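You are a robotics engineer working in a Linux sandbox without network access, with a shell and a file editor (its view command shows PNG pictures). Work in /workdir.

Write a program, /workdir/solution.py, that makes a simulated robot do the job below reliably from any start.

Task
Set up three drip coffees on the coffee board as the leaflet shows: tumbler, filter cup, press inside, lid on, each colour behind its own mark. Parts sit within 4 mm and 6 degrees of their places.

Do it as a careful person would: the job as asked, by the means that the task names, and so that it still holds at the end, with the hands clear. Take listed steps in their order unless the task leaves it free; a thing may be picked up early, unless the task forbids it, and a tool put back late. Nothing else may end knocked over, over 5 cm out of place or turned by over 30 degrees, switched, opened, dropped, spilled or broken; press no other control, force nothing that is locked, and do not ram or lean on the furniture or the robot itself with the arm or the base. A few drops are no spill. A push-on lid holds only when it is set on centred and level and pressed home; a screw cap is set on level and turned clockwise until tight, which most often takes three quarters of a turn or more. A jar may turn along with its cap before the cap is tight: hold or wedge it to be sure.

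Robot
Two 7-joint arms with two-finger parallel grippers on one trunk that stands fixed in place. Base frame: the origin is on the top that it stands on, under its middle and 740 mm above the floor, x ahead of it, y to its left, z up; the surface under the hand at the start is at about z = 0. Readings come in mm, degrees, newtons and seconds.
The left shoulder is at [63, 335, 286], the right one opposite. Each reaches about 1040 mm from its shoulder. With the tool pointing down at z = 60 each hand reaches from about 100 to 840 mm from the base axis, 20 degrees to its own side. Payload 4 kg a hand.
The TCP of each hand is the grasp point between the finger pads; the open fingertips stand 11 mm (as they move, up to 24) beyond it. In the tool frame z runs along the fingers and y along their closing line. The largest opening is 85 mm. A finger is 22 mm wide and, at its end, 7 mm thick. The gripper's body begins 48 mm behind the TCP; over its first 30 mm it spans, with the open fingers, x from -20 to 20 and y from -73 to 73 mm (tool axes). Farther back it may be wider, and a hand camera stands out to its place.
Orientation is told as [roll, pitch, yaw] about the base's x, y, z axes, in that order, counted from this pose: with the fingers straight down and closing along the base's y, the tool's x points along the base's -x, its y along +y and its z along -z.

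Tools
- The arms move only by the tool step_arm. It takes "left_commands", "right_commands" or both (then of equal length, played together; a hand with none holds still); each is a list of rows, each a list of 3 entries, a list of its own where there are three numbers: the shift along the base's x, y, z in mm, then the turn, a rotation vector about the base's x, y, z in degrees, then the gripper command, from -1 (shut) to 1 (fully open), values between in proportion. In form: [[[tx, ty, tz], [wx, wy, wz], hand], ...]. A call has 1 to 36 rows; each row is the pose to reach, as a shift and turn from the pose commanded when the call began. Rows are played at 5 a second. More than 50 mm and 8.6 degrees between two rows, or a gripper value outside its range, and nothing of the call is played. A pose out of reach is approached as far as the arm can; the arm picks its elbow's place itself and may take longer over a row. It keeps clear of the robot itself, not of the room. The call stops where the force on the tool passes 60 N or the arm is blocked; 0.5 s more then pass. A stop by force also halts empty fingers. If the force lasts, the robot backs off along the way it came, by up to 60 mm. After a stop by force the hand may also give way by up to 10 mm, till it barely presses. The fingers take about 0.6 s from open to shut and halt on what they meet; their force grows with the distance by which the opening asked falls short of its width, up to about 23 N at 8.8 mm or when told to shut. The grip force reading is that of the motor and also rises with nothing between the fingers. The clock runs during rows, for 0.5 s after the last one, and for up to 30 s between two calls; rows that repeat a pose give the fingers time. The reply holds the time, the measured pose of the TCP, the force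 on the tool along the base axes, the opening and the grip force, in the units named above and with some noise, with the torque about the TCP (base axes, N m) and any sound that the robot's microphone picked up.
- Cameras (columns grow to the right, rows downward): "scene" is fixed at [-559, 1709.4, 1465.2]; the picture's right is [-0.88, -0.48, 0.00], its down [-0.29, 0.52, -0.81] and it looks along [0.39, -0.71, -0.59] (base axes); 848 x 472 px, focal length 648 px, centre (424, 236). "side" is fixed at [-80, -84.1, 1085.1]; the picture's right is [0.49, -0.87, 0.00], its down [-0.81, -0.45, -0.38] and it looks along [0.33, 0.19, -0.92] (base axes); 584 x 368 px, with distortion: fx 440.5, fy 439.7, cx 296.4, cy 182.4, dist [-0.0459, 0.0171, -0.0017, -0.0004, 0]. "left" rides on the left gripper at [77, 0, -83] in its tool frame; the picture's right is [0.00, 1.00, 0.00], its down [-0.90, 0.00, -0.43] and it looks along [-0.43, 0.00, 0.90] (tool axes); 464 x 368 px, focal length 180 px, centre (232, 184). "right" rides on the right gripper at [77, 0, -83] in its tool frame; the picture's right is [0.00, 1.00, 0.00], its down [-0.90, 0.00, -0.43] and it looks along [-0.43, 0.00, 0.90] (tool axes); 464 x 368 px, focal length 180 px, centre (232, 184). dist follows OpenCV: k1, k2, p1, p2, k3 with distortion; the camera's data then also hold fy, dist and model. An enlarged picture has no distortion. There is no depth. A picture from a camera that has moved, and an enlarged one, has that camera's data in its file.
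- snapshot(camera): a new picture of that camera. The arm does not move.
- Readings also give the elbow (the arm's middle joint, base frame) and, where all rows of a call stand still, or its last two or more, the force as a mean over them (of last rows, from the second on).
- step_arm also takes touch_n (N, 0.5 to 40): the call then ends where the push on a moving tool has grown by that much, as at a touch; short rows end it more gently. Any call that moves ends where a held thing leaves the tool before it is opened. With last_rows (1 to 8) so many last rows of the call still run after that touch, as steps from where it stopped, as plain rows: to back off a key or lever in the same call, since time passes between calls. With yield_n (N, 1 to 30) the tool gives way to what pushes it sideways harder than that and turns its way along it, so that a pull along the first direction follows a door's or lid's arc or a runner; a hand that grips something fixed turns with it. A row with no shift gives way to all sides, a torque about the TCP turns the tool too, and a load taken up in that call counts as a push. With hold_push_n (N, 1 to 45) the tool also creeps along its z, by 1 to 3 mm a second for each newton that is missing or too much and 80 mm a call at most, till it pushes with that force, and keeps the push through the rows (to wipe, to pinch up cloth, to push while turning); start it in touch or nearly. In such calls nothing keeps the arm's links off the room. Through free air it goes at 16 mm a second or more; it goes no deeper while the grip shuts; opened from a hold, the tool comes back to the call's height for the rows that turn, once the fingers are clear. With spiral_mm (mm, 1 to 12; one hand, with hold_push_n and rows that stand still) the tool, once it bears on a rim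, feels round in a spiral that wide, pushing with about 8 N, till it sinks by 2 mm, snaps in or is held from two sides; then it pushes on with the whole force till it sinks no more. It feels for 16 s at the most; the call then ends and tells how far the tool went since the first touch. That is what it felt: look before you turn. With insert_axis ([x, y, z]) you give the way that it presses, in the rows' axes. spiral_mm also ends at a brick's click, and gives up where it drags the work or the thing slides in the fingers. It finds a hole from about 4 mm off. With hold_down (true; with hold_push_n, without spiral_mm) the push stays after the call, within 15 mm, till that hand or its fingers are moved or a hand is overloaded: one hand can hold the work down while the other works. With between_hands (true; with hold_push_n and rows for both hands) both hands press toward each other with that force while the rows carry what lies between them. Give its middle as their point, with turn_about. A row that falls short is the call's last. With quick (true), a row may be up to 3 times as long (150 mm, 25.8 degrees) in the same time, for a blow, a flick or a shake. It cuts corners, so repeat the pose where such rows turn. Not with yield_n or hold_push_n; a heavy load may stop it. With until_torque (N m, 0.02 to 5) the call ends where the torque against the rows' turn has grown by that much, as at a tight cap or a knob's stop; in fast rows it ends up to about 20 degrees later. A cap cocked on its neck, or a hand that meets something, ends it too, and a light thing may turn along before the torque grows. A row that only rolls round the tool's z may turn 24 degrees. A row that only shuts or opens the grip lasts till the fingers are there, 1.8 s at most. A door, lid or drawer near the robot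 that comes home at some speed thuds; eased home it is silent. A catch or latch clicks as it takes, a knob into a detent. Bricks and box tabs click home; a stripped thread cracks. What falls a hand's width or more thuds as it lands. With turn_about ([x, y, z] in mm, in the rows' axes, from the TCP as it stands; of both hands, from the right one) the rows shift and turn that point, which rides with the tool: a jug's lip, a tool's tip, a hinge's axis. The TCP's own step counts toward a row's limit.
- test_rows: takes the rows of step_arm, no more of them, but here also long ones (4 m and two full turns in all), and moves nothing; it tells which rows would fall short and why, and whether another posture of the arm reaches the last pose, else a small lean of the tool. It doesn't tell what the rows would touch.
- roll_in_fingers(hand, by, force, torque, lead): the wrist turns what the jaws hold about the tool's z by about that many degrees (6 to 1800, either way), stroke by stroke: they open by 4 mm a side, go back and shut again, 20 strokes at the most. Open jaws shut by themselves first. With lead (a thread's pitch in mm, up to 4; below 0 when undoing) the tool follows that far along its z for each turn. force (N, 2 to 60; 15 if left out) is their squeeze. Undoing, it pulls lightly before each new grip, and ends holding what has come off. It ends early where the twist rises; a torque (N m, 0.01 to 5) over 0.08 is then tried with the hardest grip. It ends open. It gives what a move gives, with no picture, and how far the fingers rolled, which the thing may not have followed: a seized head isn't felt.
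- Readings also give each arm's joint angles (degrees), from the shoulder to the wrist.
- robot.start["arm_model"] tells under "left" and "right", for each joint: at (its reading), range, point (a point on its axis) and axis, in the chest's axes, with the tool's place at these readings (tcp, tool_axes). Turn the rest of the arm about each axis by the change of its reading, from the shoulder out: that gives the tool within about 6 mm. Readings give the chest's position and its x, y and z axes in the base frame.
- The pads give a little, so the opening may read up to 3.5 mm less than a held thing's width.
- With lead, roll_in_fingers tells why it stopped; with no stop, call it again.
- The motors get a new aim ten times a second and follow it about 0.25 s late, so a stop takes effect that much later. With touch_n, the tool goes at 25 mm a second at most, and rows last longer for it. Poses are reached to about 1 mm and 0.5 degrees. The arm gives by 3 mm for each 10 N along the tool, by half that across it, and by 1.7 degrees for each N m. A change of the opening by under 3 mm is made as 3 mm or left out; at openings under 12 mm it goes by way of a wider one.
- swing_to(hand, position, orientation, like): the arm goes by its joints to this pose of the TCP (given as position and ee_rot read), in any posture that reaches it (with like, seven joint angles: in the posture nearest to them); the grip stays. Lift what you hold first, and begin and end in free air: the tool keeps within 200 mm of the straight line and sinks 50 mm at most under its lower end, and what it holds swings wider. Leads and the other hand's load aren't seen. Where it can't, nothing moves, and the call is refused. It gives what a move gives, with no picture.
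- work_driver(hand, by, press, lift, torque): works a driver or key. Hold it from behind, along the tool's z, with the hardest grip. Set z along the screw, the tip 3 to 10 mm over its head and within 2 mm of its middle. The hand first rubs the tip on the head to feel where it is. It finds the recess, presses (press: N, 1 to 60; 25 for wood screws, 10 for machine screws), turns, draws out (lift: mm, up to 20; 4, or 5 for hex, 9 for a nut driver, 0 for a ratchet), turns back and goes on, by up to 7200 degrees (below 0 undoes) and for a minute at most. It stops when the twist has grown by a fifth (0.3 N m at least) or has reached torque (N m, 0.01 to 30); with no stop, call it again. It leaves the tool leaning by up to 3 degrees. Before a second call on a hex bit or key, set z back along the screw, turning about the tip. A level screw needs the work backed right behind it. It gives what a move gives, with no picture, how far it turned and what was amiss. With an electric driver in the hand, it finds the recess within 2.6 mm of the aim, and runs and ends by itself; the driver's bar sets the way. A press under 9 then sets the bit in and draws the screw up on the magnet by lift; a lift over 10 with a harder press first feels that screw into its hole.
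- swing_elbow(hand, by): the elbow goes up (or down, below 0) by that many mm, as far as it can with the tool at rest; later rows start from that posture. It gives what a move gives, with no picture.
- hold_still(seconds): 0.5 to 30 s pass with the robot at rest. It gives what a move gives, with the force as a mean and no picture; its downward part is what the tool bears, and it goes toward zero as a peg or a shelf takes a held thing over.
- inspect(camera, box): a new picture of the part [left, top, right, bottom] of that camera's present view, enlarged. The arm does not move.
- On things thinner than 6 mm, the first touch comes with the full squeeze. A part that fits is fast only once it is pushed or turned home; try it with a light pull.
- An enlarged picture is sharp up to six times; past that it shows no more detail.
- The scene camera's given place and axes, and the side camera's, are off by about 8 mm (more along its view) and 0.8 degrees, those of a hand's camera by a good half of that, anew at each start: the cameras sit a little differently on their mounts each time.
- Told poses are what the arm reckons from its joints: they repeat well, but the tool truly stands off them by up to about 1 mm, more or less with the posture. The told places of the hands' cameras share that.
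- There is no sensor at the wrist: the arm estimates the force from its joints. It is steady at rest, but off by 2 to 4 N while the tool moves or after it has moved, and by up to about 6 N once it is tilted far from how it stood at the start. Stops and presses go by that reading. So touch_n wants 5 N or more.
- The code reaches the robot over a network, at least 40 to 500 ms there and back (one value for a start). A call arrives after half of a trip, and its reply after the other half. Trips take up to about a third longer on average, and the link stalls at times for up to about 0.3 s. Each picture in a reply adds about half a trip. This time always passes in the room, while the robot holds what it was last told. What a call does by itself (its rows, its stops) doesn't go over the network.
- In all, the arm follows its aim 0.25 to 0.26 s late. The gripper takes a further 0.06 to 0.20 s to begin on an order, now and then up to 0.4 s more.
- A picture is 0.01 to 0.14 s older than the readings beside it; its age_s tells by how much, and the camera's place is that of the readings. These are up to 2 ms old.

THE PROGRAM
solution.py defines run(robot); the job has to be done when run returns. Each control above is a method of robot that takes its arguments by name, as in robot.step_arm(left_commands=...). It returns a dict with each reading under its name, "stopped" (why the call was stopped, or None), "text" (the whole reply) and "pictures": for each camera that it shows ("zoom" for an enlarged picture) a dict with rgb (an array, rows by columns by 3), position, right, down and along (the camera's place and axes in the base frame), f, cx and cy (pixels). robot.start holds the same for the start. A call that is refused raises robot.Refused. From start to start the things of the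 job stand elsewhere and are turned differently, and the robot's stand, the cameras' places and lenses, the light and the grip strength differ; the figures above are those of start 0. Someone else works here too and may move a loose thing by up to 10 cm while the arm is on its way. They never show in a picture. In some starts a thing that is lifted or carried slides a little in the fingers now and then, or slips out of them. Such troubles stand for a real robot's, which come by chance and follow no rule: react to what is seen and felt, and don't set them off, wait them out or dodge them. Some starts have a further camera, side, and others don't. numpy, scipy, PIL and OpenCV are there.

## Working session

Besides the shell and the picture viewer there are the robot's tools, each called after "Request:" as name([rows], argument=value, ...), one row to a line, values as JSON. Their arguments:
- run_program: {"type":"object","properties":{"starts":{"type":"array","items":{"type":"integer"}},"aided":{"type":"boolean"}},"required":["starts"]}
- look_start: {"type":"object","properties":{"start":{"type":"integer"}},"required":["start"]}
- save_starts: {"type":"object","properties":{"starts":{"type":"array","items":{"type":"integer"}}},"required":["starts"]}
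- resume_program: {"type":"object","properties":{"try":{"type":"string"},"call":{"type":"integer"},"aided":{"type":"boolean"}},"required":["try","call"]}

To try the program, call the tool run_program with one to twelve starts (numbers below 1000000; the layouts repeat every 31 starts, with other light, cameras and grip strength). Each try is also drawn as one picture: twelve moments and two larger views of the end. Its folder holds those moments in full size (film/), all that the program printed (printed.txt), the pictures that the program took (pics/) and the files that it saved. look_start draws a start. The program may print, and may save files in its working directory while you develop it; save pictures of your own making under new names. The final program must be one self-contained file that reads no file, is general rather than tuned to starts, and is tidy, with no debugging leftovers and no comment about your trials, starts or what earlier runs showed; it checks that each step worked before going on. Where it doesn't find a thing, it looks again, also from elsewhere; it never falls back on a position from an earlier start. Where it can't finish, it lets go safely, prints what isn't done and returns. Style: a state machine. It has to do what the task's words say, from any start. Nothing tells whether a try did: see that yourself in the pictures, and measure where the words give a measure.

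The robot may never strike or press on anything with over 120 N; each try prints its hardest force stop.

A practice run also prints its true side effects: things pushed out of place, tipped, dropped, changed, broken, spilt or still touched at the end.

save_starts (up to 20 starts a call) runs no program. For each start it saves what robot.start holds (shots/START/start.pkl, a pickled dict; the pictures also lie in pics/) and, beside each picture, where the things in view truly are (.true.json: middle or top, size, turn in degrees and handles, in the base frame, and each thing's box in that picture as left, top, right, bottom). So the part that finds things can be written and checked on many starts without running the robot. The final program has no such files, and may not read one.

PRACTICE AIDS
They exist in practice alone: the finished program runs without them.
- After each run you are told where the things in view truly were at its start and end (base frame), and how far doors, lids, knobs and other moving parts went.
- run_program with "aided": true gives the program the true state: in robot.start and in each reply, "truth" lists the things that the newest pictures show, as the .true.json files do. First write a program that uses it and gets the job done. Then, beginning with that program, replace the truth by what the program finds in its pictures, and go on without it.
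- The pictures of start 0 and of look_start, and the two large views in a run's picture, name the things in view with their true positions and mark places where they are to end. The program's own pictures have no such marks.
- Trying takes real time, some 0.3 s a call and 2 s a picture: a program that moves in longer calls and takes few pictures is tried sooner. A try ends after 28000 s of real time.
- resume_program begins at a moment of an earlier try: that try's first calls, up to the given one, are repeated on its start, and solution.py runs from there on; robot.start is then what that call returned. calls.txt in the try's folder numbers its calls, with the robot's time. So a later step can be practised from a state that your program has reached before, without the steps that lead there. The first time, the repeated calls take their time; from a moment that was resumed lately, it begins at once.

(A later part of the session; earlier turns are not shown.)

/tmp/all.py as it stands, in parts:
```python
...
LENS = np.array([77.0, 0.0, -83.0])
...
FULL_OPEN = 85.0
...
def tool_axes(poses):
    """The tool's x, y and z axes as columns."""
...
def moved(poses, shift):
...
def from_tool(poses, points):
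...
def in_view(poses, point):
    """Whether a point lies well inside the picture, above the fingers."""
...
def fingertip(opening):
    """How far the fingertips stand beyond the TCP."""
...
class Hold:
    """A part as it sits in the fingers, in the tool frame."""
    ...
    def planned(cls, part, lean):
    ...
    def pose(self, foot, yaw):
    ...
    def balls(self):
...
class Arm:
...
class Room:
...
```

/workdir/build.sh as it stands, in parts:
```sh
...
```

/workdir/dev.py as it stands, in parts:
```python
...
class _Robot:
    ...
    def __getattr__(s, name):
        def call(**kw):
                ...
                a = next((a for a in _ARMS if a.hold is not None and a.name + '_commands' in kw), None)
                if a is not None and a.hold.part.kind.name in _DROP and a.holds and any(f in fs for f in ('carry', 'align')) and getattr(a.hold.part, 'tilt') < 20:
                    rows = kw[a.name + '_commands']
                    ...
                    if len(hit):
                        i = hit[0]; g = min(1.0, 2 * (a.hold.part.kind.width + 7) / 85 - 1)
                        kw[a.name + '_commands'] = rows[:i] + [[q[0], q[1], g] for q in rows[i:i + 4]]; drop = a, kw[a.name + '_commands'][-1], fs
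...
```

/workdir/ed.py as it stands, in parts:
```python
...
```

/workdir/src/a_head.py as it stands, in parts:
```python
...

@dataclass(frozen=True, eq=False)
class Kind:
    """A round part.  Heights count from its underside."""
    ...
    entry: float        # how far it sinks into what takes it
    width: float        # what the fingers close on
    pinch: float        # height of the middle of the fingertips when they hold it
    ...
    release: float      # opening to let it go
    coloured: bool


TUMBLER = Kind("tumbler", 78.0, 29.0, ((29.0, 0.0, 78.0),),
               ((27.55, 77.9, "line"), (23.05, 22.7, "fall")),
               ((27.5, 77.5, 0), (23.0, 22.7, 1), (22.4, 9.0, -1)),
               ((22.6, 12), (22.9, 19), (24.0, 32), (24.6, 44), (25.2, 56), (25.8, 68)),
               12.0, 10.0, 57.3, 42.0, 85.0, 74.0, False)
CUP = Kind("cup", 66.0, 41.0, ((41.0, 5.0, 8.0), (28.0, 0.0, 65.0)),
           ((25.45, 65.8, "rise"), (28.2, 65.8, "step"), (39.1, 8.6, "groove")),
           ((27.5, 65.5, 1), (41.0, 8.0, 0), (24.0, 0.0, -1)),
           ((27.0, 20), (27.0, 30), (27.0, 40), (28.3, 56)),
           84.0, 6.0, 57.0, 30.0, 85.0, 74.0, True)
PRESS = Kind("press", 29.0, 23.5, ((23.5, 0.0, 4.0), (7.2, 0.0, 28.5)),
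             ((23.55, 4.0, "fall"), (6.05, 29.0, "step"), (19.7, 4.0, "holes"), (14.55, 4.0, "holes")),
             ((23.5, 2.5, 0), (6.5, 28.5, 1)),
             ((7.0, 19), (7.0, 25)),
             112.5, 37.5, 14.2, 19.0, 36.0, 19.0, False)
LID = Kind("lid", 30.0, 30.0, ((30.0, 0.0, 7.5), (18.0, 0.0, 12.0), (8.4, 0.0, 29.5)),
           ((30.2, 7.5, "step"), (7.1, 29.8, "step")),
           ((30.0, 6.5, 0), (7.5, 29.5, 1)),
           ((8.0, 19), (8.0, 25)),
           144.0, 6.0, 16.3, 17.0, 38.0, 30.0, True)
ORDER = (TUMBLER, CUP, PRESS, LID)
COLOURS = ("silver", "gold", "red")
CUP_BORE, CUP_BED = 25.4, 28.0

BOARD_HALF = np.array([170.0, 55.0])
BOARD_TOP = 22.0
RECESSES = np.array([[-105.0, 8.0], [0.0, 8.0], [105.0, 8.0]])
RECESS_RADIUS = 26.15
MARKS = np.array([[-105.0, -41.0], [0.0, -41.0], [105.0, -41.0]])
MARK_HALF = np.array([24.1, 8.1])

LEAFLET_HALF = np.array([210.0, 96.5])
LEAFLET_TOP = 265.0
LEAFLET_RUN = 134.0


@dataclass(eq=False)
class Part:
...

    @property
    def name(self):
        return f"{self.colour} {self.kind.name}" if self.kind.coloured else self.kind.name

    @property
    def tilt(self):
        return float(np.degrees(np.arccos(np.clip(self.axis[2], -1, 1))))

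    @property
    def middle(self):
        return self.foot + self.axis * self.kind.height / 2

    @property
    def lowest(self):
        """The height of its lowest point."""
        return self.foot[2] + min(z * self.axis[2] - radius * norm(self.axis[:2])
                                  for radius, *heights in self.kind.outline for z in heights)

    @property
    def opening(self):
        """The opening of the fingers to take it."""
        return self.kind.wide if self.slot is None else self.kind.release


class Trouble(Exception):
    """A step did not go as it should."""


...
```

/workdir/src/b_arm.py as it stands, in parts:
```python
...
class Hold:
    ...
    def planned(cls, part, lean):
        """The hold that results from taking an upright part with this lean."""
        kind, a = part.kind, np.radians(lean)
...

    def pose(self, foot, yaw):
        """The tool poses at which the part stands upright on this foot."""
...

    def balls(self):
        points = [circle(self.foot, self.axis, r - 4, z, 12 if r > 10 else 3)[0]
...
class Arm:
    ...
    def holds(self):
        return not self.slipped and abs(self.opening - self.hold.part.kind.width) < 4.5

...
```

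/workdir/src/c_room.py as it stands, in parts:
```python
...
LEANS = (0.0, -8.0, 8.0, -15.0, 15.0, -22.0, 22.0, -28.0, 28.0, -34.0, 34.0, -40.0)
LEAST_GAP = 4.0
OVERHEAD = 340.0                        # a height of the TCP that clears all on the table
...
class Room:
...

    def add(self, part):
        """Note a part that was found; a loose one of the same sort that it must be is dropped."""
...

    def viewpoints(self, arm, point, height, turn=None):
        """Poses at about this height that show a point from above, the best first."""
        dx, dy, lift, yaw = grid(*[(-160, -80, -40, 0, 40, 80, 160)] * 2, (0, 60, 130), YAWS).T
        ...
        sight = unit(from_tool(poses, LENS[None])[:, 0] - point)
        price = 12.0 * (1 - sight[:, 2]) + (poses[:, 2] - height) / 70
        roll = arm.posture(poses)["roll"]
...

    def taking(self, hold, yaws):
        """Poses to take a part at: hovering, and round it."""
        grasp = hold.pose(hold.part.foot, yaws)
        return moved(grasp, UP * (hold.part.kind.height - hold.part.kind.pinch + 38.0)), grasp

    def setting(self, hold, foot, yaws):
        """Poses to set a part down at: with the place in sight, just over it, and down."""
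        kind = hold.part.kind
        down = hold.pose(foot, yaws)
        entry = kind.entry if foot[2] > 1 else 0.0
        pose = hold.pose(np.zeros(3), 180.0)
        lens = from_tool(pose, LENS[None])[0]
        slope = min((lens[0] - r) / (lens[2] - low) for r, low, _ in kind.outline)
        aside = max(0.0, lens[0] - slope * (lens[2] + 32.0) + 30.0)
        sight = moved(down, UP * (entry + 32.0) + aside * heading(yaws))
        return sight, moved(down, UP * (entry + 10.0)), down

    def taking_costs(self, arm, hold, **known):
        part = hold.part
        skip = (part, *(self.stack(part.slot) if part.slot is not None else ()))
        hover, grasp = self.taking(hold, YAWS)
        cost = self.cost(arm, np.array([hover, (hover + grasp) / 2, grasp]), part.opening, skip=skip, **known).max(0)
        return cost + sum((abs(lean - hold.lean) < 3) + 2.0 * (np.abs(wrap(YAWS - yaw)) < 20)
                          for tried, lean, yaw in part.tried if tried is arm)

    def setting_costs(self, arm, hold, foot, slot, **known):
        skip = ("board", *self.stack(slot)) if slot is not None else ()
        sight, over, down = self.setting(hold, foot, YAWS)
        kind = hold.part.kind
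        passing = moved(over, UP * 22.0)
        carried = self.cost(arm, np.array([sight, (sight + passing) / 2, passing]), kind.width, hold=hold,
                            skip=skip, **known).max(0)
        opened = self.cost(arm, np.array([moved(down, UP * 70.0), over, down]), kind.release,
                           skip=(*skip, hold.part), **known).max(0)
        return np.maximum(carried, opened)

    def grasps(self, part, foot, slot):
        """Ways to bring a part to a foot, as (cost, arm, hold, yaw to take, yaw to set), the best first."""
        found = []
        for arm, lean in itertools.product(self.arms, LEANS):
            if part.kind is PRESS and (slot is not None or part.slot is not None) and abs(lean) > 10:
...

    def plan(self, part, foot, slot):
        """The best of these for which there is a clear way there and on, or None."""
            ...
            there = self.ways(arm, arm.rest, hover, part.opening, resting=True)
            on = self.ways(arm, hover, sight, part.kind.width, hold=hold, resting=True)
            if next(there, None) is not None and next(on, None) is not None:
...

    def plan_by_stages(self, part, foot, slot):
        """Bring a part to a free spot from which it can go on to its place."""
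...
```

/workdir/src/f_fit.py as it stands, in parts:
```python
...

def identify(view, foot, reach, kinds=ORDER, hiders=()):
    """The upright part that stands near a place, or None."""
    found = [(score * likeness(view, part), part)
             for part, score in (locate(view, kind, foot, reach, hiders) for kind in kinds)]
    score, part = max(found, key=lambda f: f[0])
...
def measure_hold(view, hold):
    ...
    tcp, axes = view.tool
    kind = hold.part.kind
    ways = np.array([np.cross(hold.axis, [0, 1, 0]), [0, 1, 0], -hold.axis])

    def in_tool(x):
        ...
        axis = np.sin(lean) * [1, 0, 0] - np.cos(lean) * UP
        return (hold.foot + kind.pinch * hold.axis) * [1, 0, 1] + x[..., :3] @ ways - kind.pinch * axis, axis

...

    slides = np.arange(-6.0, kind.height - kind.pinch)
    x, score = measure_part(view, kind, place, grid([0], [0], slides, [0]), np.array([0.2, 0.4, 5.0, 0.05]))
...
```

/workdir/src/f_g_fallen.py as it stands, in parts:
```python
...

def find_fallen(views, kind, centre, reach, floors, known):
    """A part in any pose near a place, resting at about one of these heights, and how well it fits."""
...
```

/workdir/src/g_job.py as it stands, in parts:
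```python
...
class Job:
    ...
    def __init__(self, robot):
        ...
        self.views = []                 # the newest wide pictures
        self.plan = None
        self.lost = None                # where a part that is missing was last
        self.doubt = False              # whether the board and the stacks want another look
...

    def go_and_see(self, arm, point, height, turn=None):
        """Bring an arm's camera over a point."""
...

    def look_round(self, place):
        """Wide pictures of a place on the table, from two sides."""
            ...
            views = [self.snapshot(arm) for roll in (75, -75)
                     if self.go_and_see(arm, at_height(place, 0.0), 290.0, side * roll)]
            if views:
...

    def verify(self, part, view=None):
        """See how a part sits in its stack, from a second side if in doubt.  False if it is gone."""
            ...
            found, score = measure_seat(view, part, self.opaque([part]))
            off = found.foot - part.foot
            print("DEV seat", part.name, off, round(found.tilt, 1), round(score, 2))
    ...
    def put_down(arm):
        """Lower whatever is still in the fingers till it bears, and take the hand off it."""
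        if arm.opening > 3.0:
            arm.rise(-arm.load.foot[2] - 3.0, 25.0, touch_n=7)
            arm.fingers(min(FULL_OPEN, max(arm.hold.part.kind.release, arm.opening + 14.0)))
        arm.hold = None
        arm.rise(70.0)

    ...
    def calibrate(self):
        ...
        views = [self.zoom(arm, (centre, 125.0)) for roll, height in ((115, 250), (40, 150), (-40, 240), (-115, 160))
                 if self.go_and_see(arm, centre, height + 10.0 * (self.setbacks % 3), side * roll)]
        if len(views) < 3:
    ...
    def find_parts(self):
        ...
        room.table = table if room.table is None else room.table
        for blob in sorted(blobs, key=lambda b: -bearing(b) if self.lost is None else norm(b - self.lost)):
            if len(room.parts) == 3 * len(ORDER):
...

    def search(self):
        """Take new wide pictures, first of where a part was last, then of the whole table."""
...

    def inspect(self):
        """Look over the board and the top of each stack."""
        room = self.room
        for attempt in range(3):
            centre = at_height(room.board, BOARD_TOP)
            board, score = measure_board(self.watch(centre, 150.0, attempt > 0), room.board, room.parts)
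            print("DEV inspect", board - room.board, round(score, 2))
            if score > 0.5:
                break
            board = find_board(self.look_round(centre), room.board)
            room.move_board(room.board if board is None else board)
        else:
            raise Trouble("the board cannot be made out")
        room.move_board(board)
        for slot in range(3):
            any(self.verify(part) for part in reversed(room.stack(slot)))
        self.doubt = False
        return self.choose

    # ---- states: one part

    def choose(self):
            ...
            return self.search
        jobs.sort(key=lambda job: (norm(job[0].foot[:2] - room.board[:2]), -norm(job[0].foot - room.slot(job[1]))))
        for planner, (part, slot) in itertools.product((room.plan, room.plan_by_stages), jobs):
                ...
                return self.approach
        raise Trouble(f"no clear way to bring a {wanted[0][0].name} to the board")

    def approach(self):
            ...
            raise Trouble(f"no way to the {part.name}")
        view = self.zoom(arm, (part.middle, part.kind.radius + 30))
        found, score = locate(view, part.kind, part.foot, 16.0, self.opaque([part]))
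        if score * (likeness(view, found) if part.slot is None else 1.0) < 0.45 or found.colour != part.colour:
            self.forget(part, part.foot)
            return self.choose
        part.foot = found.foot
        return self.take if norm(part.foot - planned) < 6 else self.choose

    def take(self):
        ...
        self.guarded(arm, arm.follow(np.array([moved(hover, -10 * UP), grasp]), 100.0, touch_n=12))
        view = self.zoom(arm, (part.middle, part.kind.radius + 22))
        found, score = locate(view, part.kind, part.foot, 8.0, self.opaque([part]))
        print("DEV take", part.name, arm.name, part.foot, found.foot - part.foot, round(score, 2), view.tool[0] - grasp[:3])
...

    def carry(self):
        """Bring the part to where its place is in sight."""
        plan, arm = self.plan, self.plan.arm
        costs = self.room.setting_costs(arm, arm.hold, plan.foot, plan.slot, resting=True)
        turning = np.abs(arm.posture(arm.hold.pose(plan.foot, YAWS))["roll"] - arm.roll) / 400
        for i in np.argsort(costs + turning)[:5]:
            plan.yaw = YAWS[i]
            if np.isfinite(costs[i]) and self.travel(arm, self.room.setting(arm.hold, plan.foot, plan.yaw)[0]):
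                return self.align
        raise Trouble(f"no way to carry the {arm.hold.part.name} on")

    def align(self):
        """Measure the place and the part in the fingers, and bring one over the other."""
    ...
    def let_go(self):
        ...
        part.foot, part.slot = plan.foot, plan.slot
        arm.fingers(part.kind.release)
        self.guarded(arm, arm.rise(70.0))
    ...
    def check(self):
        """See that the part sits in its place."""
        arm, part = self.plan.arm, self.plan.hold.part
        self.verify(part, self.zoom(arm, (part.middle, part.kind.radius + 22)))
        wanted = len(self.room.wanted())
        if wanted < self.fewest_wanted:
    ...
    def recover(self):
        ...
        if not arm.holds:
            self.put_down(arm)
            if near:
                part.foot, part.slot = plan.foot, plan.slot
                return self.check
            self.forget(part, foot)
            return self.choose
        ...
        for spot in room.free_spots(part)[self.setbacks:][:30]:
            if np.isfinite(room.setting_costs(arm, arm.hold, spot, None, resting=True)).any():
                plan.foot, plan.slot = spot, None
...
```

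```bash
cd /workdir && ls && cat lib.py evalfall.py drops.py; ls runs 2>/dev/null | tail -30
```

```text
build.sh
cal0.pkl
dbg.py
dev.py
drops.py
e2.txt
ed.py
evalfall.py
evalhold.py
evalid.py
events.py
exlib.py
finalerr.py
g1.py
g2.py
g3.py
g4.py
holds.py
hough.py
lib.py
lying.py
mont.py
p0.txt
p1.txt
pics
plantest.py
runs
shots
solution.py
src
start0
t22.py
tbl.py
u1.txt
u2.txt
underbias.py
v
w0.txt
w1.txt
waytest.py
import pickle,json,glob,time,sys,os
from mont import mont
_src=''.join(open(f'/workdir/src/{n}.py').read() for n in('a_head','b_arm','c_room','d_view','e_find','f_fit','f_g_fallen') if os.path.exists(f'/workdir/src/{n}.py'))
exec(compile(_src,'/tmp/all.py','exec')); open('/tmp/all.py','w').write(_src)
np.set_printoptions(precision=1,suppress=True,linewidth=170)
class Rb: pass
def load(run):
    L=pickle.load(open(f'/workdir/runs/{run}/log.pkl','rb'))
    rb=Rb(); rb.start=L[0]['st']; arms=[Arm(rb,'left'),Arm(rb,'right')]
    V=[]
    for l in L[1:]:
        if l['camera'] not in('left','right'): continue
        for a in arms: a.read(l['st'])
        pic=dict(l['pic']); pic['rgb']=cv2.imdecode(pic['png'],1)
        v=View(pic,arms[l['camera']=='right'],arms); v.log=l; V.append(v)
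    return arms,V,L
def truth_of(L):
    T={}
    for l in L[:9]:
        for t in l['truth'] or []: T[(t['name'],tuple(t['centre']))]=t
    return list(T.values())
def bgr(v): return v.rgb[...,::-1].astype('u1').copy()

def draw(v,P,col=(255,0,255),im=None,hide=()):
    im=bgr(v) if im is None else im
    ok=v.sees(P,hide)
    for u in v.project(P[ok]): cv2.circle(im,tuple(np.int32((u-.5)*16)),8,col,-1,cv2.LINE_AA,4)
    return im
from lying import *
def kind_of(t): return [k for k in ORDER if k.name in t['name']][0]
def known_of(views,t):
    K={}
    for v in views:
        for u in v.log['truth']:
            if any(k.name in u['name'] for k in ORDER) and u['tilt']<5 and norm(np.array(u['centre'])-t['centre'])>3:
                K[tuple(u['centre'])]=Part(kind_of(u),None,np.array(u['centre'])-UP*kind_of(u).height/2)
    return list(K.values())
def pairs(runs):
    G={}
    for v,t,run in fallen(runs):
        if v.log['tag'].startswith('zoom<') and v.scale(np.array(t['centre']))>1.0 and v.inside(v.project(np.array(t['centre'])),70): G.setdefault((run,t['name'],tuple(t['centre'])),[]).append((v,t))
    for key,l in G.items():
        if len(l)<2: continue
        i,j=max(itertools.combinations(range(min(len(l),6)),2),key=lambda ij:-abs(norm(l[ij[0]][0].camera()[0]-l[ij[1]][0].camera()[0])-150))
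        yield key,[l[i][0],l[j][0]],l[0][1]
def show(v,p,text):
    im=bgr(v); P,_=contour(p.kind,p.axis,unit(v.camera()[0]-p.middle))
    for u in v.project(p.middle+P): cv2.circle(im,tuple(np.int32((u-.5)*16)),24,(255,0,255),-1,cv2.LINE_AA,4)
    cv2.putText(im,text,(4,360),0,.45,(255,255,255)); return im
if __name__=='__main__':
    ims=[]; rng=np.random.default_rng(0)
    for key,views,t in pairs(sys.argv[1:]):
        k=kind_of(t); c=np.array(t['centre']); t0=time.time()
        p,s=find_fallen(views,k,c+rng.uniform(-22,22,3)*[1,1,0],40,(0,11,22),known_of(views,t))
        txt=f"{key[0][4:]} {p.middle-c} t{p.tilt:.0f}/{t['tilt']} s{s:.2f}"
        print(key,txt,'base',round(norm(views[0].camera()[0]-views[1].camera()[0])),f'{time.time()-t0:.0f}s',flush=True)
        ims+=[show(v,p,txt) for v in views]
    mont(ims[:12],4,'v/a.png',.9)
from lib import *
import re
for run in sys.argv[1:]:
    L=pickle.load(open(f'runs/{run}/log.pkl','rb'))
    for line in open(f'runs/{run}/dev.txt'):
        if 'left the tool' not in line: continue
        n=int(line[1:].split()[0]); hand=[l for l in L[1:] if l['call']<=n and l['tag'].startswith('zoom<take')][-1]
        h=hand['camera']; P=re.findall(r'\[(-?[\d.]+), (-?[\d.]+), (-?[\d.]+)\]',line); tcp=np.array(P[h=='right'],float)
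        t0=min(hand['truth'],key=lambda t:norm(np.array(t['centre'])-hand['st'][h+'_position']))
        before=[(t['name'],np.array(t['centre'])) for l in L if l.get('call',0)<=n for t in l['truth'] or []]
        out={}
        for l in [l for l in L[1:] if l['call']>n][:7]:
            for t in l['truth'] or []:
                if not any(a==t['name'] and norm(c-t['centre'])<2.5 for a,c in before) and not l['holds']: out[(t['name'][-5:],tuple(int(x) for x in t['centre']),t['tilt'])]=1
        print(run,n,'INJ' if 'INJ' in line else 'REAL',t0['name'],'from',t0['centre'][:2],'tcp',tcp,'h',round(tcp[2]-hand['st'][h+'_position'][2]),'->',list(out)[:4])
008_start5
008_start6
008_start9
009_start0
010_start1
010_start13
010_start2
010_start20
010_start22
010_start26
010_start4
010_start9
011_start10
011_start11
011_start12
011_start14
011_start15
011_start16
011_start22
011_start3
011_start5
011_start6
011_start7
011_start8
012_start17
012_start18
012_start19
012_start21
012_start23
012_start24
```

```bash
cd /workdir && grep -n "inspect" runs/012_*/dev.txt runs/011_*/dev.txt | head -30; tail -25 runs/012_start17/dev.txt | cut -c1-170; cat lying.py; grep -h "DEV board" runs/01[12]*/dev.txt | awk '{print $NF}' | sort -n | head -8
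```

```text
runs/012_start17/dev.txt:132:[492 974.6] DEV inspect [1.1 1.  0.7] 0.0
runs/012_start17/dev.txt:133:[505 998.2] DEV inspect [ 1.6  8.5 -1.5] 0.69
runs/012_start18/dev.txt:106:[388 663.9] DEV inspect [-0.2 -0.5  0.5] 0.92
runs/012_start23/dev.txt:34:[188 337.2] DEV inspect [ 0.4 -0.5 -0. ] 0.88
runs/012_start23/dev.txt:43:[215 389.7] DEV inspect [-0.2  0.   0. ] 0.89
runs/012_start24/dev.txt:115:[442 750.5] DEV inspect [-0.1 -0.5  0.3] 0.97
[519 1024.0] DEV seat press [0. 0. 0.] 0.0 0.0
[524 1034.0] DEV seat press [ 0.1  0.1 -0.1] 0.1 0.07
[524 1034.0] the press is not where it was
[525 1034.0] DEV seat silver cup [ 0.2  0.2 -0. ] 0.3 0.02
[529 1043.1] DEV seat silver cup [-1.5 -0.4  0.5] 0.8 0.05
[529 1043.1] the silver cup is not where it was
[530 1043.1] DEV seat tumbler [0. 0. 0.] 0.0 0.0
[534 1051.6] DEV seat tumbler [0. 0. 0.] 0.0 0.0
[534 1051.6] the tumbler is not where it was
[538 1056.6] DEV seat gold lid [-2.8  2.   5. ] 1.4 0.89
[542 1064.2] DEV seat gold lid [-2.9  0.7  4.1] 0.9 0.9
[542 1064.2] the gold lid does not sit well
[543 1064.2] DEV seat red lid [-4.1 -1.  -0.1] 0.2 0.98
[547 1072.5] DEV seat red lid [-4.  -0.6 -0.2] 0.2 0.82
[547 1072.5] the red lid does not sit well
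[597 1160.7] DEV blob [ 240. -170.   12.] None
[646 1253.3] DEV blob [ 240. -170.   12.] None
[692 1339.0] DEV blob [ 245. -170.   12.] None
[737 1424.7] not done: the tumbler behind the silver mark
[737 1424.7] not done: the cup behind the silver mark
[737 1424.7] not done: the press behind the silver mark
[737 1424.7] not done: the lid behind the silver mark
[737 1424.7] not done: the lid behind the gold mark
[737 1424.7] not done: the lid behind the red mark
[737 1424.7] dev: calls 737 pictures 175 robot time 1424.7 cpu 110
from lib import *
def fallen(runs):
    out=[]
    for run in runs:
        arms,V,L=load(run)
        for a in arms: measure_wood(a,V[:8])
        for v in V:
            l=v.log; v.mount=l['mounts'][v.arm.name]
            for t in l['truth'] or []:
                if t['tilt']>10 and 'leaflet' not in t['name'] and v.inside(v.project(np.array(t['centre'])),40) and v.sees(np.array([t['centre']]))[0] and not l['holds']: out.append((v,t,run))
    return out
if __name__=='__main__':
    D=fallen(sys.argv[1:]); print(len(D)); ims=[]; seen={}
    for v,t,run in D:
        if not v.log['tag'].startswith('zoom<watch') or v.scale(np.array(t['centre']))<1.3: continue
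        key=(run,t['name'],tuple(np.round(np.array(t['centre'])/10))); seen[key]=seen.get(key,0)+1
        if seen[key]>2: continue
        im=bgr(v); cv2.putText(im,f"{run[4:]} {v.log['call']} {t['centre']} {t['tilt']} {t['yaw']}",(4,360),0,.45,(255,255,255)); ims.append(im)
    print(len(ims)); mont(ims[:12],4,'v/a.png',.9)
0.42
0.45
0.53
0.57
0.6
0.68
0.69
0.79
```

```bash
cd /workdir && grep "DEV board" runs/01[12]*/dev.txt | awk '$NF<0.8'; cat > t_board.py <<'E'
from lib import *
arms,V,L=load('012_start17')
for a in arms: measure_wood(a,V[:8])
ims=[]
T=[t for t in truth_of(L) if 'board' in t['name']][0]; print(T)
import re
for line in open('runs/012_start17/dev.txt'):
    if 'calibrate' in line: print(line)
for v in V:
    if 'inspect' in v.log['tag'] and v.log['call'] in (492,505):
        v.mount=v.log['mounts'][v.arm.name]
        print(v.log['call'],v.log['tag'],v.camera()[0])
        ims.append(bgr(v))
mont(ims,2,'v/a.png',1.6)
E
python t_board.py
```

```text
runs/012_start19/dev.txt:[146 311.0] DEV board [ 0.8  0.3 -0.6] 0.79
runs/012_start23/dev.txt:[171 302.2] DEV board [-0.   3.7 -0.1] 0.42
runs/012_start23/dev.txt:[201 363.1] DEV board [-0.7  4.2 -0. ] 0.45
runs/012_start23/dev.txt:[228 415.6] DEV board [-1.1  1.3  1.2] 0.53
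runs/012_start23/dev.txt:[265 492.0] DEV board [ 1.   1.4 -1.2] 0.57
runs/012_start23/dev.txt:[311 574.9] DEV board [-0.  -2.4 -0.1] 0.6
runs/012_start23/dev.txt:[359 662.8] DEV board [-0.3  0.1  0.1] 0.69
runs/012_start23/dev.txt:[403 740.2] DEV board [ 0.1 -0.3 -0.1] 0.68
{'name': 'coffee board', 'centre': [222.0, -52.0, 11.0], 'size': [340.0, 110.0, 22.0], 'yaw': -81.0, 'tilt': 0, 'foot_top_z': [0.0, 22.0]}
[40 73.5] DEV calibrate left [4.32, -0.45, -1.5, 0.13, -0.12, 0.11] [221.4 -51.2 278.7] [0.99, 1.0, 0.99, 0.98] ['silver', 'gold', 'red']

[63 122.5] DEV calibrate right [0.75, 5.79, -1.0, -0.17, 0.18, -0.71] [222.6 -50.8 279.1] [0.99, 0.98, 0.99, 0.99] ['silver', 'gold', 'red']

492 zoom<watch<inspect<run<run [290.6 -79.  330.8]
505 zoom<watch<inspect<run<run [194.7  56.2 316.1]
```

View /workdir/v/a.png

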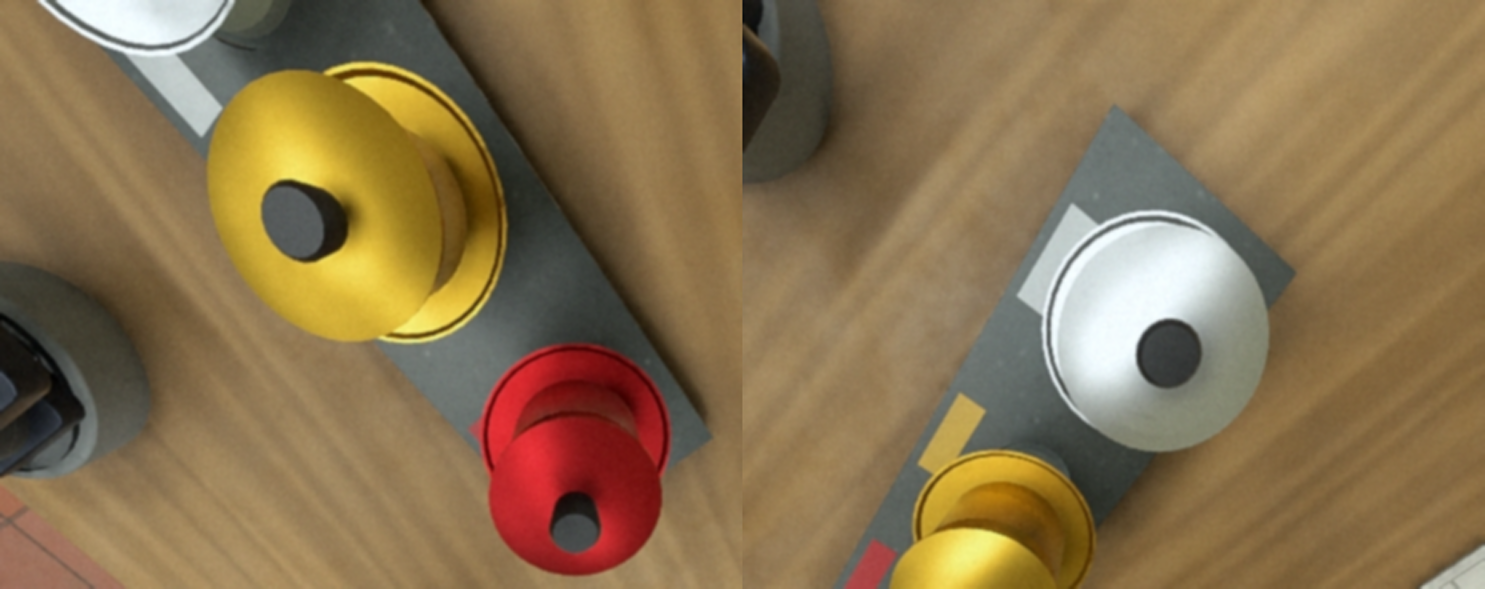

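```bash
cd /workdir && cp -r src src_before_rescue && cat > e1.py <<'E'
from ed import *
FG='/workdir/src/f_g_fallen.py'
# ---- things
sub(A,'''@dataclass(frozen=True, eq=False)
class Kind:''','''@dataclass(frozen=True)
class Grip:
    """Where and how the fingers take a part."""
    width: float        # what they close on
    height: float       # of the point on the part's axis that they take it by
    depth: float        # how far their tips reach past that point
    wide: float         # opening to take it
    release: float      # opening to let it go
    slack: float = 0.0  # the tilt that it may keep when let go, as it rights itself


@dataclass(frozen=True, eq=False)
class Kind:''')
between(A,'''    width: float        # what the fingers close on''','''ORDER = ''','''    coloured: bool
    standing: Grip
    lying: Grip

    def drop(self, tilt):
        """How far its lowest point lies under its foot at a tilt."""
        a = np.radians(tilt)
        return max(radius * abs(np.sin(a)) - z * np.cos(a) for radius, z, _ in self.edges)


TUMBLER = Kind(
    "tumbler", height=78.0, radius=29.0, outline=((29.0, 0.0, 78.0),),
    rings=((27.55, 77.9, "line"), (23.05, 22.7, "fall")),
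    edges=((27.5, 77.5, 0), (23.0, 22.7, 1), (22.4, 9.0, -1)),
    flanks=((22.6, 12), (22.9, 19), (24.0, 32), (24.6, 44), (25.2, 56), (25.8, 68)),
    seat=12.0, entry=10.0, coloured=False,
    standing=Grip(57.3, 61.0, 19.0, 85.0, 74.0), lying=Grip(51.0, 42.0, 12.0, 85.0, 80.0, 15.0))
CUP = Kind(
    "cup", height=66.0, radius=41.0, outline=((41.0, 5.0, 8.0), (28.0, 0.0, 65.0)),
    rings=((25.45, 65.8, "rise"), (28.2, 65.8, "step"), (39.1, 8.6, "groove")),
    edges=((27.5, 65.5, 1), (41.0, 8.0, 0), (24.0, 0.0, -1)),
    flanks=((27.0, 20), (27.0, 30), (27.0, 40), (28.3, 56)),
    seat=84.0, entry=6.0, coloured=True,
    standing=Grip(57.0, 49.0, 19.0, 85.0, 74.0), lying=Grip(55.0, 40.0, 12.0, 85.0, 80.0, 20.0))
PRESS = Kind(
    "press", height=29.0, radius=23.5, outline=((23.5, 0.0, 4.0), (7.2, 0.0, 28.5)),
    rings=((23.55, 4.0, "fall"), (6.05, 29.0, "step"), (19.7, 4.0, "holes"), (14.55, 4.0, "holes")),
    edges=((23.5, 2.5, 0), (6.5, 28.5, 1)),
    flanks=((7.0, 19), (7.0, 25)),
    seat=112.5, entry=37.5, coloured=False,
    standing=Grip(14.2, 24.0, 5.0, 36.0, 19.0), lying=Grip(46.0, 2.0, 7.0, 72.0, 68.0, 45.0))
LID = Kind(
    "lid", height=30.0, radius=30.0, outline=((30.0, 0.0, 7.5), (18.0, 0.0, 12.0), (8.4, 0.0, 29.5)),
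    rings=((30.2, 7.5, "step"), (7.1, 29.8, "step")),
    edges=((30.0, 6.5, 0), (7.5, 29.5, 1)),
    flanks=((8.0, 19), (8.0, 25)),
    seat=144.0, entry=6.0, coloured=True,
    standing=Grip(16.3, 22.0, 5.0, 38.0, 30.0), lying=Grip(59.0, 6.5, 7.0, 85.0, 80.0, 45.0))
''')
sub(A,"for radius, z, _ in self.edges)","for radius, *ends in self.outline for z in ends)")
between(A,'''    @property
    def lowest(self):''','''class Trouble''','''    @property
    def lowest(self):
        return self.foot[2] - self.kind.drop(self.tilt)

    @property
    def astray(self):
        """Whether it is neither in a stack nor upright on the table."""
        return self.slot is None and (self.tilt > 0.1 or self.foot[2] > 0.1)

    @property
    def grip(self):
        return self.kind.standing if self.tilt < 50.0 else self.kind.lying

    @property
    def overlap(self):
        """How far the fingers reach down past its top."""
        return self.kind.height - self.grip.height + self.grip.depth

    @property
    def opening(self):
        """The opening of the fingers to take it."""
        return self.grip.wide if self.slot is None else self.grip.release


''')
# ---- holds
between(B,'''        """The hold that results from taking an upright''','''    @property
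    def lean(self):''','''        """The hold that results from taking a part with this lean to its axis; a knob is taken clear of its disc."""
        grip, a = part.grip, np.radians(lean)
        axis = np.array([np.sin(a), 0.0, -np.cos(a)])
        rise = max(0.0, 9.0 * abs(np.sin(a)) - 1.5) if grip.width < 30 else 0.0
        return cls(part, np.array([0, 0, fingertip(grip.width) - grip.depth]) - axis * (grip.height + rise), axis)

''')
between(B,'''    def pose(self, foot, yaw):''','''    def balls(self):''','''    def pose(self, foot, yaw, tilt=0.0):
        """The tool poses at which the part is on this foot, tilted towards the yaw."""
        yaw = np.asarray(yaw, float)
        poses = np.stack([0 * yaw] * 3 + [yaw, self.lean + tilt + 0 * yaw], -1)
        return moved(poses, foot - tool_axes(poses) @ self.foot)

''')
sub(B,"self.hold.part.kind.width) < 4.5","self.hold.part.grip.width) < 4.5")
# ---- room
sub(C,'''LEAST_GAP = 4.0''','''STEEP_LEANS = np.arange(-104.0, 105.0, 8.0)
LEAST_GAP = 4.0''')
sub(C,'''    def add(self, part):''','''    def missing(self):
        """The parts that are not known, as (kind, colour)."""
        missing = [(kind, colour if kind.coloured else None) for kind in ORDER for colour in COLOURS]
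        for part in self.parts:
            missing.remove((part.kind, part.colour))
        return missing

    def add(self, part):''')
sub(C,'''    def viewpoints(self, arm, point, height, turn=None):
        """Poses at about this height that show a point from above, the best first."""''','''    def viewpoints(self, arm, point, height, turn=None, side=0):
        """Poses at about this height that show a point from above, the best first.

        With turn, the wrist is rolled about so far; with side (1 or -1), the camera is to a side of the board's line.
        """''')
sub(C,"price = 12.0 * (1 - sight[:, 2]) +","price = 12.0 * (1 - sight @ unit(UP + 0.4 * side * heading(self.board[2] + 90.0))) +")
between(C,'''    def taking(self, hold, yaws):''','''    def plan(self, part, foot, slot):''','''    def taking(self, hold, yaws):
        """Poses to take a part at: hovering, and round it."""
        part, side = hold.part, heading(np.asarray(yaws) + 90.0)
        foot = part.foot + part.grip.height * side * (side @ part.axis)[..., None]
        grasp = hold.pose(foot, yaws, np.degrees(np.arctan2(heading(yaws) @ part.axis, part.axis[2])))
        return moved(grasp, UP * (part.overlap + 38.0)), grasp

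    def setting(self, hold, foot, yaws):
        """Poses to set a part down at: with the place in sight, just over it, and down."""
        part, kind = hold.part, hold.part.kind
        tilt = -np.clip(hold.lean, -part.grip.slack, part.grip.slack)
        down = hold.pose(foot + UP * kind.drop(tilt), yaws, tilt)
        entry = kind.entry if foot[2] > 1 else 0.0
        height, aside = 32.0 if foot[2] > BOARD_TOP else part.overlap + 20.0, 0.0
        if not part.astray:
            lens = from_tool(hold.pose(np.zeros(3), 180.0), LENS[None])[0]
            slope = min((lens[0] - r) / (lens[2] - low) for r, low, _ in kind.outline)
            aside = max(0.0, lens[0] - slope * (lens[2] + height) + 30.0)
        sight = moved(down, UP * (entry + height) + aside * heading(yaws))
        return sight, moved(down, UP * (entry + 10.0)), down

    def taking_costs(self, arm, hold, yaws):
        part = hold.part
        skip = (part, *(self.stack(part.slot) if part.slot is not None else ()))
        hover, grasp = self.taking(hold, yaws)
        askew = np.abs(heading(yaws + 90.0) @ part.axis)
        cost = np.where(askew < 0.22, (askew / 0.12) ** 2, np.inf)
        cost += self.cost(arm, np.array([hover, (hover + grasp) / 2, grasp]), part.opening, skip=skip,
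                          resting=True).max(0)
        return cost + sum((abs(lean - hold.lean) < 3) + 2.0 * (np.abs(wrap(yaws - yaw)) < 20)
                          for tried, lean, yaw in part.tried if tried is arm)

    def setting_costs(self, arm, hold, foot, slot):
        skip = ("board", *self.stack(slot)) if slot is not None else ()
        sight, over, down = self.setting(hold, foot, YAWS)
        grip = hold.part.grip
        passing = moved(over, UP * 22.0)
        carried = self.cost(arm, np.array([sight, (sight + passing) / 2, passing]), grip.width, hold=hold,
                            skip=skip, resting=True).max(0)
        opened = self.cost(arm, np.array([moved(down, UP * 70.0), over, down]), grip.release,
                           skip=(*skip, hold.part), resting=True).max(0)
        return np.maximum(carried, opened)

    def grasps(self, part, foot, slot):
        """Ways to bring a part to a foot, as (cost, arm, hold, yaw to take, yaw to set), the best first."""
        found, yaws = [], YAWS + bearing(part.axis)
        for arm, lean in itertools.product(self.arms, LEANS if part.grip is part.kind.standing else STEEP_LEANS):
            if part.kind is PRESS and (slot is not None or part.slot is not None) and abs(lean) > 10:
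                continue
            hold = Hold.planned(part, lean)
            take = self.taking_costs(arm, hold, yaws)
            if np.isfinite(take).any():
                put = self.setting_costs(arm, hold, foot, slot)
                _, grasp = self.taking(hold, yaws)
                steep = np.maximum(np.abs(grasp[:, 4]), abs(lean) - part.grip.slack)
                across = max(0.0, -part.foot[1] / arm.shoulder[1])
                total = take + put.min() + (steep / 22.0) ** 2 + np.abs(arm.posture(grasp)["roll"]) / 900 + 3 * across
                found += [(total[i], arm, hold, yaws[i], YAWS[put.argmin()])
                          for i in np.argsort(total)[:3] if np.isfinite(total[i])]
        return sorted(found, key=lambda way: way[0])

''')
sub(C,"on = self.ways(arm, hover, sight, part.kind.width,","on = self.ways(arm, hover, sight, part.grip.width,")
sub(C,'''    def plan_by_stages(self''','''    def plan_aside(self, part):
        """Bring a part that is astray to a free spot."""
        return next(filter(None, (self.plan(part, spot, None) for spot in self.free_spots(part)[:60:4])), None)

    def plan_by_stages(self''')
# ---- fit
sub(F,'''    kind = hold.part.kind
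    ways =''','''    kind, grip = hold.part.kind, hold.part.grip
    pinch = grip.height - grip.depth
    ways =''')
sub(F,"(hold.foot + kind.pinch * hold.axis) * [1, 0, 1] + x[..., :3] @ ways - kind.pinch * axis","(hold.foot + pinch * hold.axis) * [1, 0, 1] + x[..., :3] @ ways - pinch * axis")
sub(F,"np.arange(-6.0, kind.height - kind.pinch)","np.arange(-6.0, hold.part.overlap)")
# ---- job
between(G,'''    def go_and_see(self''','''    def look_round''','''    def go_and_see(self, arm, point, height, **how):
        """Bring an arm's camera over a point."""
        if arm.asked < FULL_OPEN:
            arm.fingers(FULL_OPEN)
        return any(self.travel(arm, pose) for pose in self.room.viewpoints(arm, point, height, **how))

    def watch(self, point, radius, side=0):
        """An enlarged picture of a place from over it, or from a side (1 or -1)."""
        height = max(230.0, point[2] + 110.0)
        for arm in self.nearest_arms(point):
            sight = unit(from_tool(arm.pose, LENS[None])[0] - point)
            there = in_view(arm.pose, point) and sight[2] > 0.85 and arm.pose[2] < height + 80
            if there and not side or self.go_and_see(arm, point, height, side=side):
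                return self.zoom(arm, (point, radius))
        raise Trouble("no hand can be brought over a place to look at it")

''')
sub(G,"290.0, side * roll)]","290.0, turn=side * roll)]")
sub(G,"(self.setbacks % 3), side * roll)]","(self.setbacks % 3), turn=side * roll)]")
between(G,'''    def verify(self''','''            off = found.foot''','''    def look_at_seat(self, part, side=0):
        return measure_seat(self.watch(part.middle, part.kind.radius + 22, side), part, self.opaque([part]))

    def verify(self, part):
        """See how a part sits in its stack, from other sides too if in doubt.  False if it is gone."""
        part.foot, best = self.room.place(part.kind, part.slot), None
        for side in (0, 1, -1):
            found, score = self.look_at_seat(part, side)
''')
between(G,'''        if arm.opening > 3.0:
            arm.rise(''','''        arm.hold = None
        arm.rise(70''','''        if arm.opening > 3.0:
            arm.rise(-arm.load.lowest - 6.0, 25.0, touch_n=7)
            arm.fingers(min(FULL_OPEN, max(arm.hold.part.grip.release, arm.opening + 14.0)))
''')
between(G,'''        for blob in sorted(blobs''','''    def search(self):''','''        self.blobs = sorted(blobs, key=lambda blob: -bearing(blob) if self.lost is None else norm(blob - self.lost))
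        for blob, side in itertools.product(self.blobs, (0, 1)):
            if room.missing() and not room.explains(blob):
                part = identify(self.watch(at_height(blob, 30.0), 85.0, side), at_height(blob, 0.0), 36.0, self.opaque())
                print("DEV blob", blob, part and (part.name, part.foot))
                room.add(part)
        return self.find_strays

    def find_strays(self):
        """Look for missing parts in any pose: at the spots left over, on the board and on the stacks."""
        room = self.room
        places = [(at_height(blob, 0.0), 44.0, (0.0,)) for blob in self.blobs if not room.explains(blob)]
        for slot in range(3):
            places.append((to_base(room.board, at_height(RECESSES * [1, 0], 0.0))[slot], 60.0, (0.0, 11.0, BOARD_TOP)))
            places += [(part.foot + UP * part.kind.height, 24.0, (-4.0,)) for part in room.stack(slot)[:2][-1:]]
        if self.lost is not None:
            places.sort(key=lambda place: norm(place[0] - self.lost))
        for base, reach, floors in places:
            if room.missing():
                views = [self.watch(base + 35.0 * UP, reach + 50.0, side) for side in (1, -1)]
                for kind, colour in room.missing():
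                    part, score = find_fallen(views, kind, base, reach, floors, room.parts)
                    print("DEV stray", kind.name, base, part.middle, round(part.tilt), round(score, 2))
                    if score > 0.7:
                        part.colour = colour
                        room.add(part)
        self.lost = None
        return self.choose

''')
sub(G,'''        self.plan = None
        self.lost = None ''','''        self.blobs = []                 # where they show something on the table
        self.plan = None
        self.lost = None ''')
sub(C,'''    def missing(self):''','''    def explains(self, point):
        """Whether a known part stands at a point of the table."""
        return any(norm((part.middle - point)[:2]) < part.kind.radius + 12 for part in self.parts)

    def missing(self):''')
between(G,'''    def inspect(self):''','''    # ---- states: one part''','''    def inspect(self):
        """Look at the top of each stack; if none is where it was, the board is looked for first."""
        room = self.room
        stacks = [room.stack(slot)[::-1] for slot in range(3)]
        if not any(self.look_at_seat(stack[0])[1] > 0.5 for stack in stacks if stack):
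            frame = room.board
            for side in (0, 1, -1):
                board, score = measure_board(self.watch(at_height(frame, BOARD_TOP), 150.0, side), frame, room.parts)
                print("DEV inspect", board - room.board, round(score, 2))
                if score > 0.7:
                    room.move_board(board)
                    break
                board = find_board(self.look_round(at_height(room.board, 0.0)), room.board)
                frame = room.board if board is None else board
        for stack in stacks:
            any(self.verify(part) for part in stack)
        self.doubt = False
        return self.choose

''')
between(G,'''        jobs.sort(key=lambda job''','''        raise Trouble(f"no clear way to bring''','''        jobs = sorted((job for job in jobs if not job[0].astray),
                      key=lambda job: (norm(job[0].foot[:2] - room.board[:2]), -norm(job[0].foot - room.slot(job[1]))))
        plans = itertools.chain((room.plan_aside(part) for part in room.parts if part.astray),
                                (planner(part, room.place(part.kind, slot), slot)
                                 for planner in (room.plan, room.plan_by_stages) for part, slot in jobs))
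        self.plan = next(filter(None, plans), None)
        if self.plan is not None:
            return self.approach
''')
sub(G,'''        view = self.zoom(arm, (part.middle, part.kind.radius + 30))
        found, score = locate(view, part.kind, part.foot, 16.0, self.opaque([part]))
        if score * (likeness(view, found) if part.slot is None else 1.0) < 0.45 or found.colour != part.colour:''',
'''        view = self.zoom(arm, (part.middle, part.kind.radius + 30))
        if part.astray:
            found, score = part, still_lies(view, part)
            print("DEV lies", part.name, arm.name, arm.pose, hold.lean, round(score, 2))
        else:
            found, score = locate(view, part.kind, part.foot, 16.0, self.opaque([part]))
            score *= likeness(view, found) if part.slot is None else 1.0
        if score < 0.45 or found.colour != part.colour:''')
between(G,'''        view = self.zoom(arm, (part.middle, part.kind.radius + 22))
        found, score = locate(view, part.kind, part.foot, 8.0''','''    def carry(self):''','''        if not part.astray:
            view = self.zoom(arm, (part.middle, part.kind.radius + 22))
            found, score = locate(view, part.kind, part.foot, 8.0, self.opaque([part]))
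            print("DEV take", part.name, arm.name, part.foot, found.foot - part.foot, round(score, 2), view.tool[0] - grasp[:3])
            if score < 0.4 or norm(found.foot - part.foot) > 3.5:
                raise Trouble(f"the {part.name} is not between the fingers")
            tcp, axes = view.tool
            hold = Hold(part, (part.foot - tcp) @ axes * [1, 0, 1], hold.axis)
        arm.fingers(0.0)
        print("DEV grip", part.name, arm.opening, arm.force)
        if abs(arm.opening - part.grip.width) > 4.5:
            raise Trouble(f"the fingers closed to {arm.opening} mm, not on the {part.name}")
        arm.hold, arm.slipped = hold, False
        lift = 20.0 + (part.overlap if part.slot is None else part.kind.entry)
        if part.slot is not None:
            part.foot, part.slot = at_height(part.foot, 0.0), None
        self.guarded(arm, arm.rise(lift, SLOW))
        return self.carry

''')
sub(G,"costs = self.room.setting_costs(arm, arm.hold, plan.foot, plan.slot, resting=True)","costs = self.room.setting_costs(arm, arm.hold, plan.foot, plan.slot)")
sub(G,'''        turning = np.abs(arm.posture(arm.hold.pose(plan.foot, YAWS))["roll"] - arm.roll) / 400
        for i in np.argsort(costs + turning)[:5]:
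            plan.yaw = YAWS[i]
            if np.isfinite(costs[i]) and self.travel(arm, self.room.setting(arm.hold, plan.foot, plan.yaw)[0]):
                return self.align
''','''        sights, _, downs = self.room.setting(arm.hold, plan.foot, YAWS)
        for i in np.argsort(costs + np.abs(arm.posture(downs)["roll"] - arm.roll) / 400)[:5]:
            plan.yaw = YAWS[i]
            if np.isfinite(costs[i]) and self.travel(arm, sights[i]):
                return self.stand_up if arm.hold.part.astray else self.align
''')
sub(G,'''    def align(self):''','''    def stand_up(self):
        """Stand a part that was astray on the table, from where it is taken like any other."""
        part = self.plan.hold.part
        self.put_down(self.plan.arm)
        part.foot, part.axis = self.plan.foot, UP
        return self.choose

    def align(self):''')
sub(G,"arm.fingers(part.kind.release)","arm.fingers(part.grip.release)")
sub(G,'''        arm, part = self.plan.arm, self.plan.hold.part
        self.verify(part, self.zoom(arm, (part.middle, part.kind.radius + 22)))
''','''        self.verify(self.plan.hold.part)
''')
sub(G,'''            self.put_down(arm)
            if near:
                part.foot, part.slot = plan.foot, plan.slot
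''','''            self.put_down(arm)
            self.doubt = True
            if near:
                part.foot, part.slot = plan.foot, plan.slot
''')
sub(G,"room.setting_costs(arm, arm.hold, spot, None, resting=True)","room.setting_costs(arm, arm.hold, spot, None)")
sub(F,"def identify(view, foot, reach, kinds=ORDER, hiders=()):","def identify(view, foot, reach, hiders=()):")
sub(F,"hiders) for kind in kinds)]","hiders) for kind in ORDER)]")
# ---- fallen
between(FG,"def find_fallen(",None,'''def find_fallen(views, kind, base, reach, floors, known):
    """A part in any pose near a place, resting at about one of these heights over it, and how well it fits."""
    maps = [(view, edge_maps(view, base + 35.0 * UP, known)) for view in views]
    steps = np.arange(-reach, reach + 1, 4.0)
    places = base + grid(steps, steps, floors)
    tries = []
    for tilt in np.arange(0.0, 181.0, 15.0):
        sine, cosine = np.sin(np.radians(tilt)), np.cos(np.radians(tilt))
        middles = places + UP * (kind.drop(tilt) + cosine * kind.height / 2)
        for angle in np.linspace(0, 360, 1 + int(23.5 * sine), endpoint=False):
            axis = sine * heading(angle) + cosine * UP
            scores = contour_scores(maps, 4.0, kind, axis, middles)
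            tries.append((scores.max(), axis, middles[scores.argmax()]))
    for keep, tolerances in ((24, (4.0, 4.0, 2.0, 2.0)), (6, (2.0, 2.0, 1.0, 1.0, 1.0, 1.0))):
        tries = [settle(maps, kind, axis, middle, tolerances)
                 for _, axis, middle in sorted(tries, key=lambda t: -t[0])[:keep]]
    found = [(Part(kind, None, middle - axis * kind.height / 2, axis), score) for score, axis, middle in tries]
    return max(((part, score * (part.lowest > -8.0)) for part, score in found), key=lambda f: f[1])


def still_lies(view, part):
    """How well a picture bears out the pose of a part that is astray."""
    return settle([(view, edge_maps(view, part.middle, ()))], part.kind, part.axis, part.middle, (2.0, 1.0))[0]


''')
sub(DEV,"a.hold.part.kind.width + 7","a.hold.part.grip.width + 7")
sub(DEV,"getattr(a.hold.part, 'tilt') < 20","not a.hold.part.astray")
E
python e1.py && ./build.sh && grep -n "kind.width\|kind.pinch\|kind.release\|kind.wide\|afresh" src/*.py; cat plantest.py
```

```text
1899 solution.py
import pickle,json,glob,time,sys
exec(''.join(open(f'src/{n}.py').read() for n in('a_head','b_arm','c_room')))
np.set_printoptions(precision=1,suppress=True,linewidth=170)
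class Rb: pass
def world(s):
    rb=Rb(); rb.start=pickle.load(open(f'shots/{s}/start.pkl','rb'))
    T={}
    for f in glob.glob(f'shots/{s}/pics/*.true.json'):
        for t in json.load(open(f))['things']: T[(t['name'],tuple(t['centre']))]=t
    arms=[Arm(rb,'left'),Arm(rb,'right')]; room=Room(arms)
    for t in T.values():
        c=np.array(t['centre'])
        if t['name']=='coffee board': room.board=np.array([*c[:2],t['yaw']])
        elif t['name']=='leaflet': room.leaflet=np.array([*c[:2],t['yaw']])
        else: room.parts.append(Part([k for k in ORDER if k.name in t['name']][0],'x',at_height(c,0)))
    room.wall=(0.,760.) if s!=22 else (44.5,620.)
    for a in arms: a.rest=room.choose_rest(a)
    room.table=cv2.convexHull(np.float32([p.foot[:2] for p in room.parts]+[a.shoulder[:2] for a in arms]+[room.leaflet[:2]]))
    return room
def put(arm,p):
    arm.pose=p.copy(); P=arm.posture(p); arm.elbow=P['elbow']; arm.roll=float(P['roll'])
if __name__=='__main__':
  for s in range(int(sys.argv[1]),31,int(sys.argv[2])):
    room=world(s); t0=time.time(); out=[]
    for a in room.arms: put(a,a.rest)
    for kind in ORDER:
        for slot,part in enumerate([p for p in room.parts if p.kind is kind]):
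            foot=room.slot(slot,kind.seat)
            pl=room.plan(part,foot,slot)
            if not pl:
                pl=room.plan_by_stages(part,foot,slot)
                if pl:
                    out.append(f"[{pl.arm.name[0].upper()}{pl.hold.lean:.0f}/{pl.cost:.1f} {part.foot[:2]}>{pl.foot[:2]}]"); part.foot=pl.foot; pl=room.plan(part,foot,slot)
            out.append(f"{kind.name[0]}:{pl.arm.name[0].upper()}{pl.hold.lean:.0f}/{pl.cost:.1f}" if pl else f'{kind.name[0]}:NONE{part.foot[:2]}')
            part.foot=foot; part.slot=slot
    print(s,' '.join(out),f'{time.time()-t0:.0f}s',flush=True)
```

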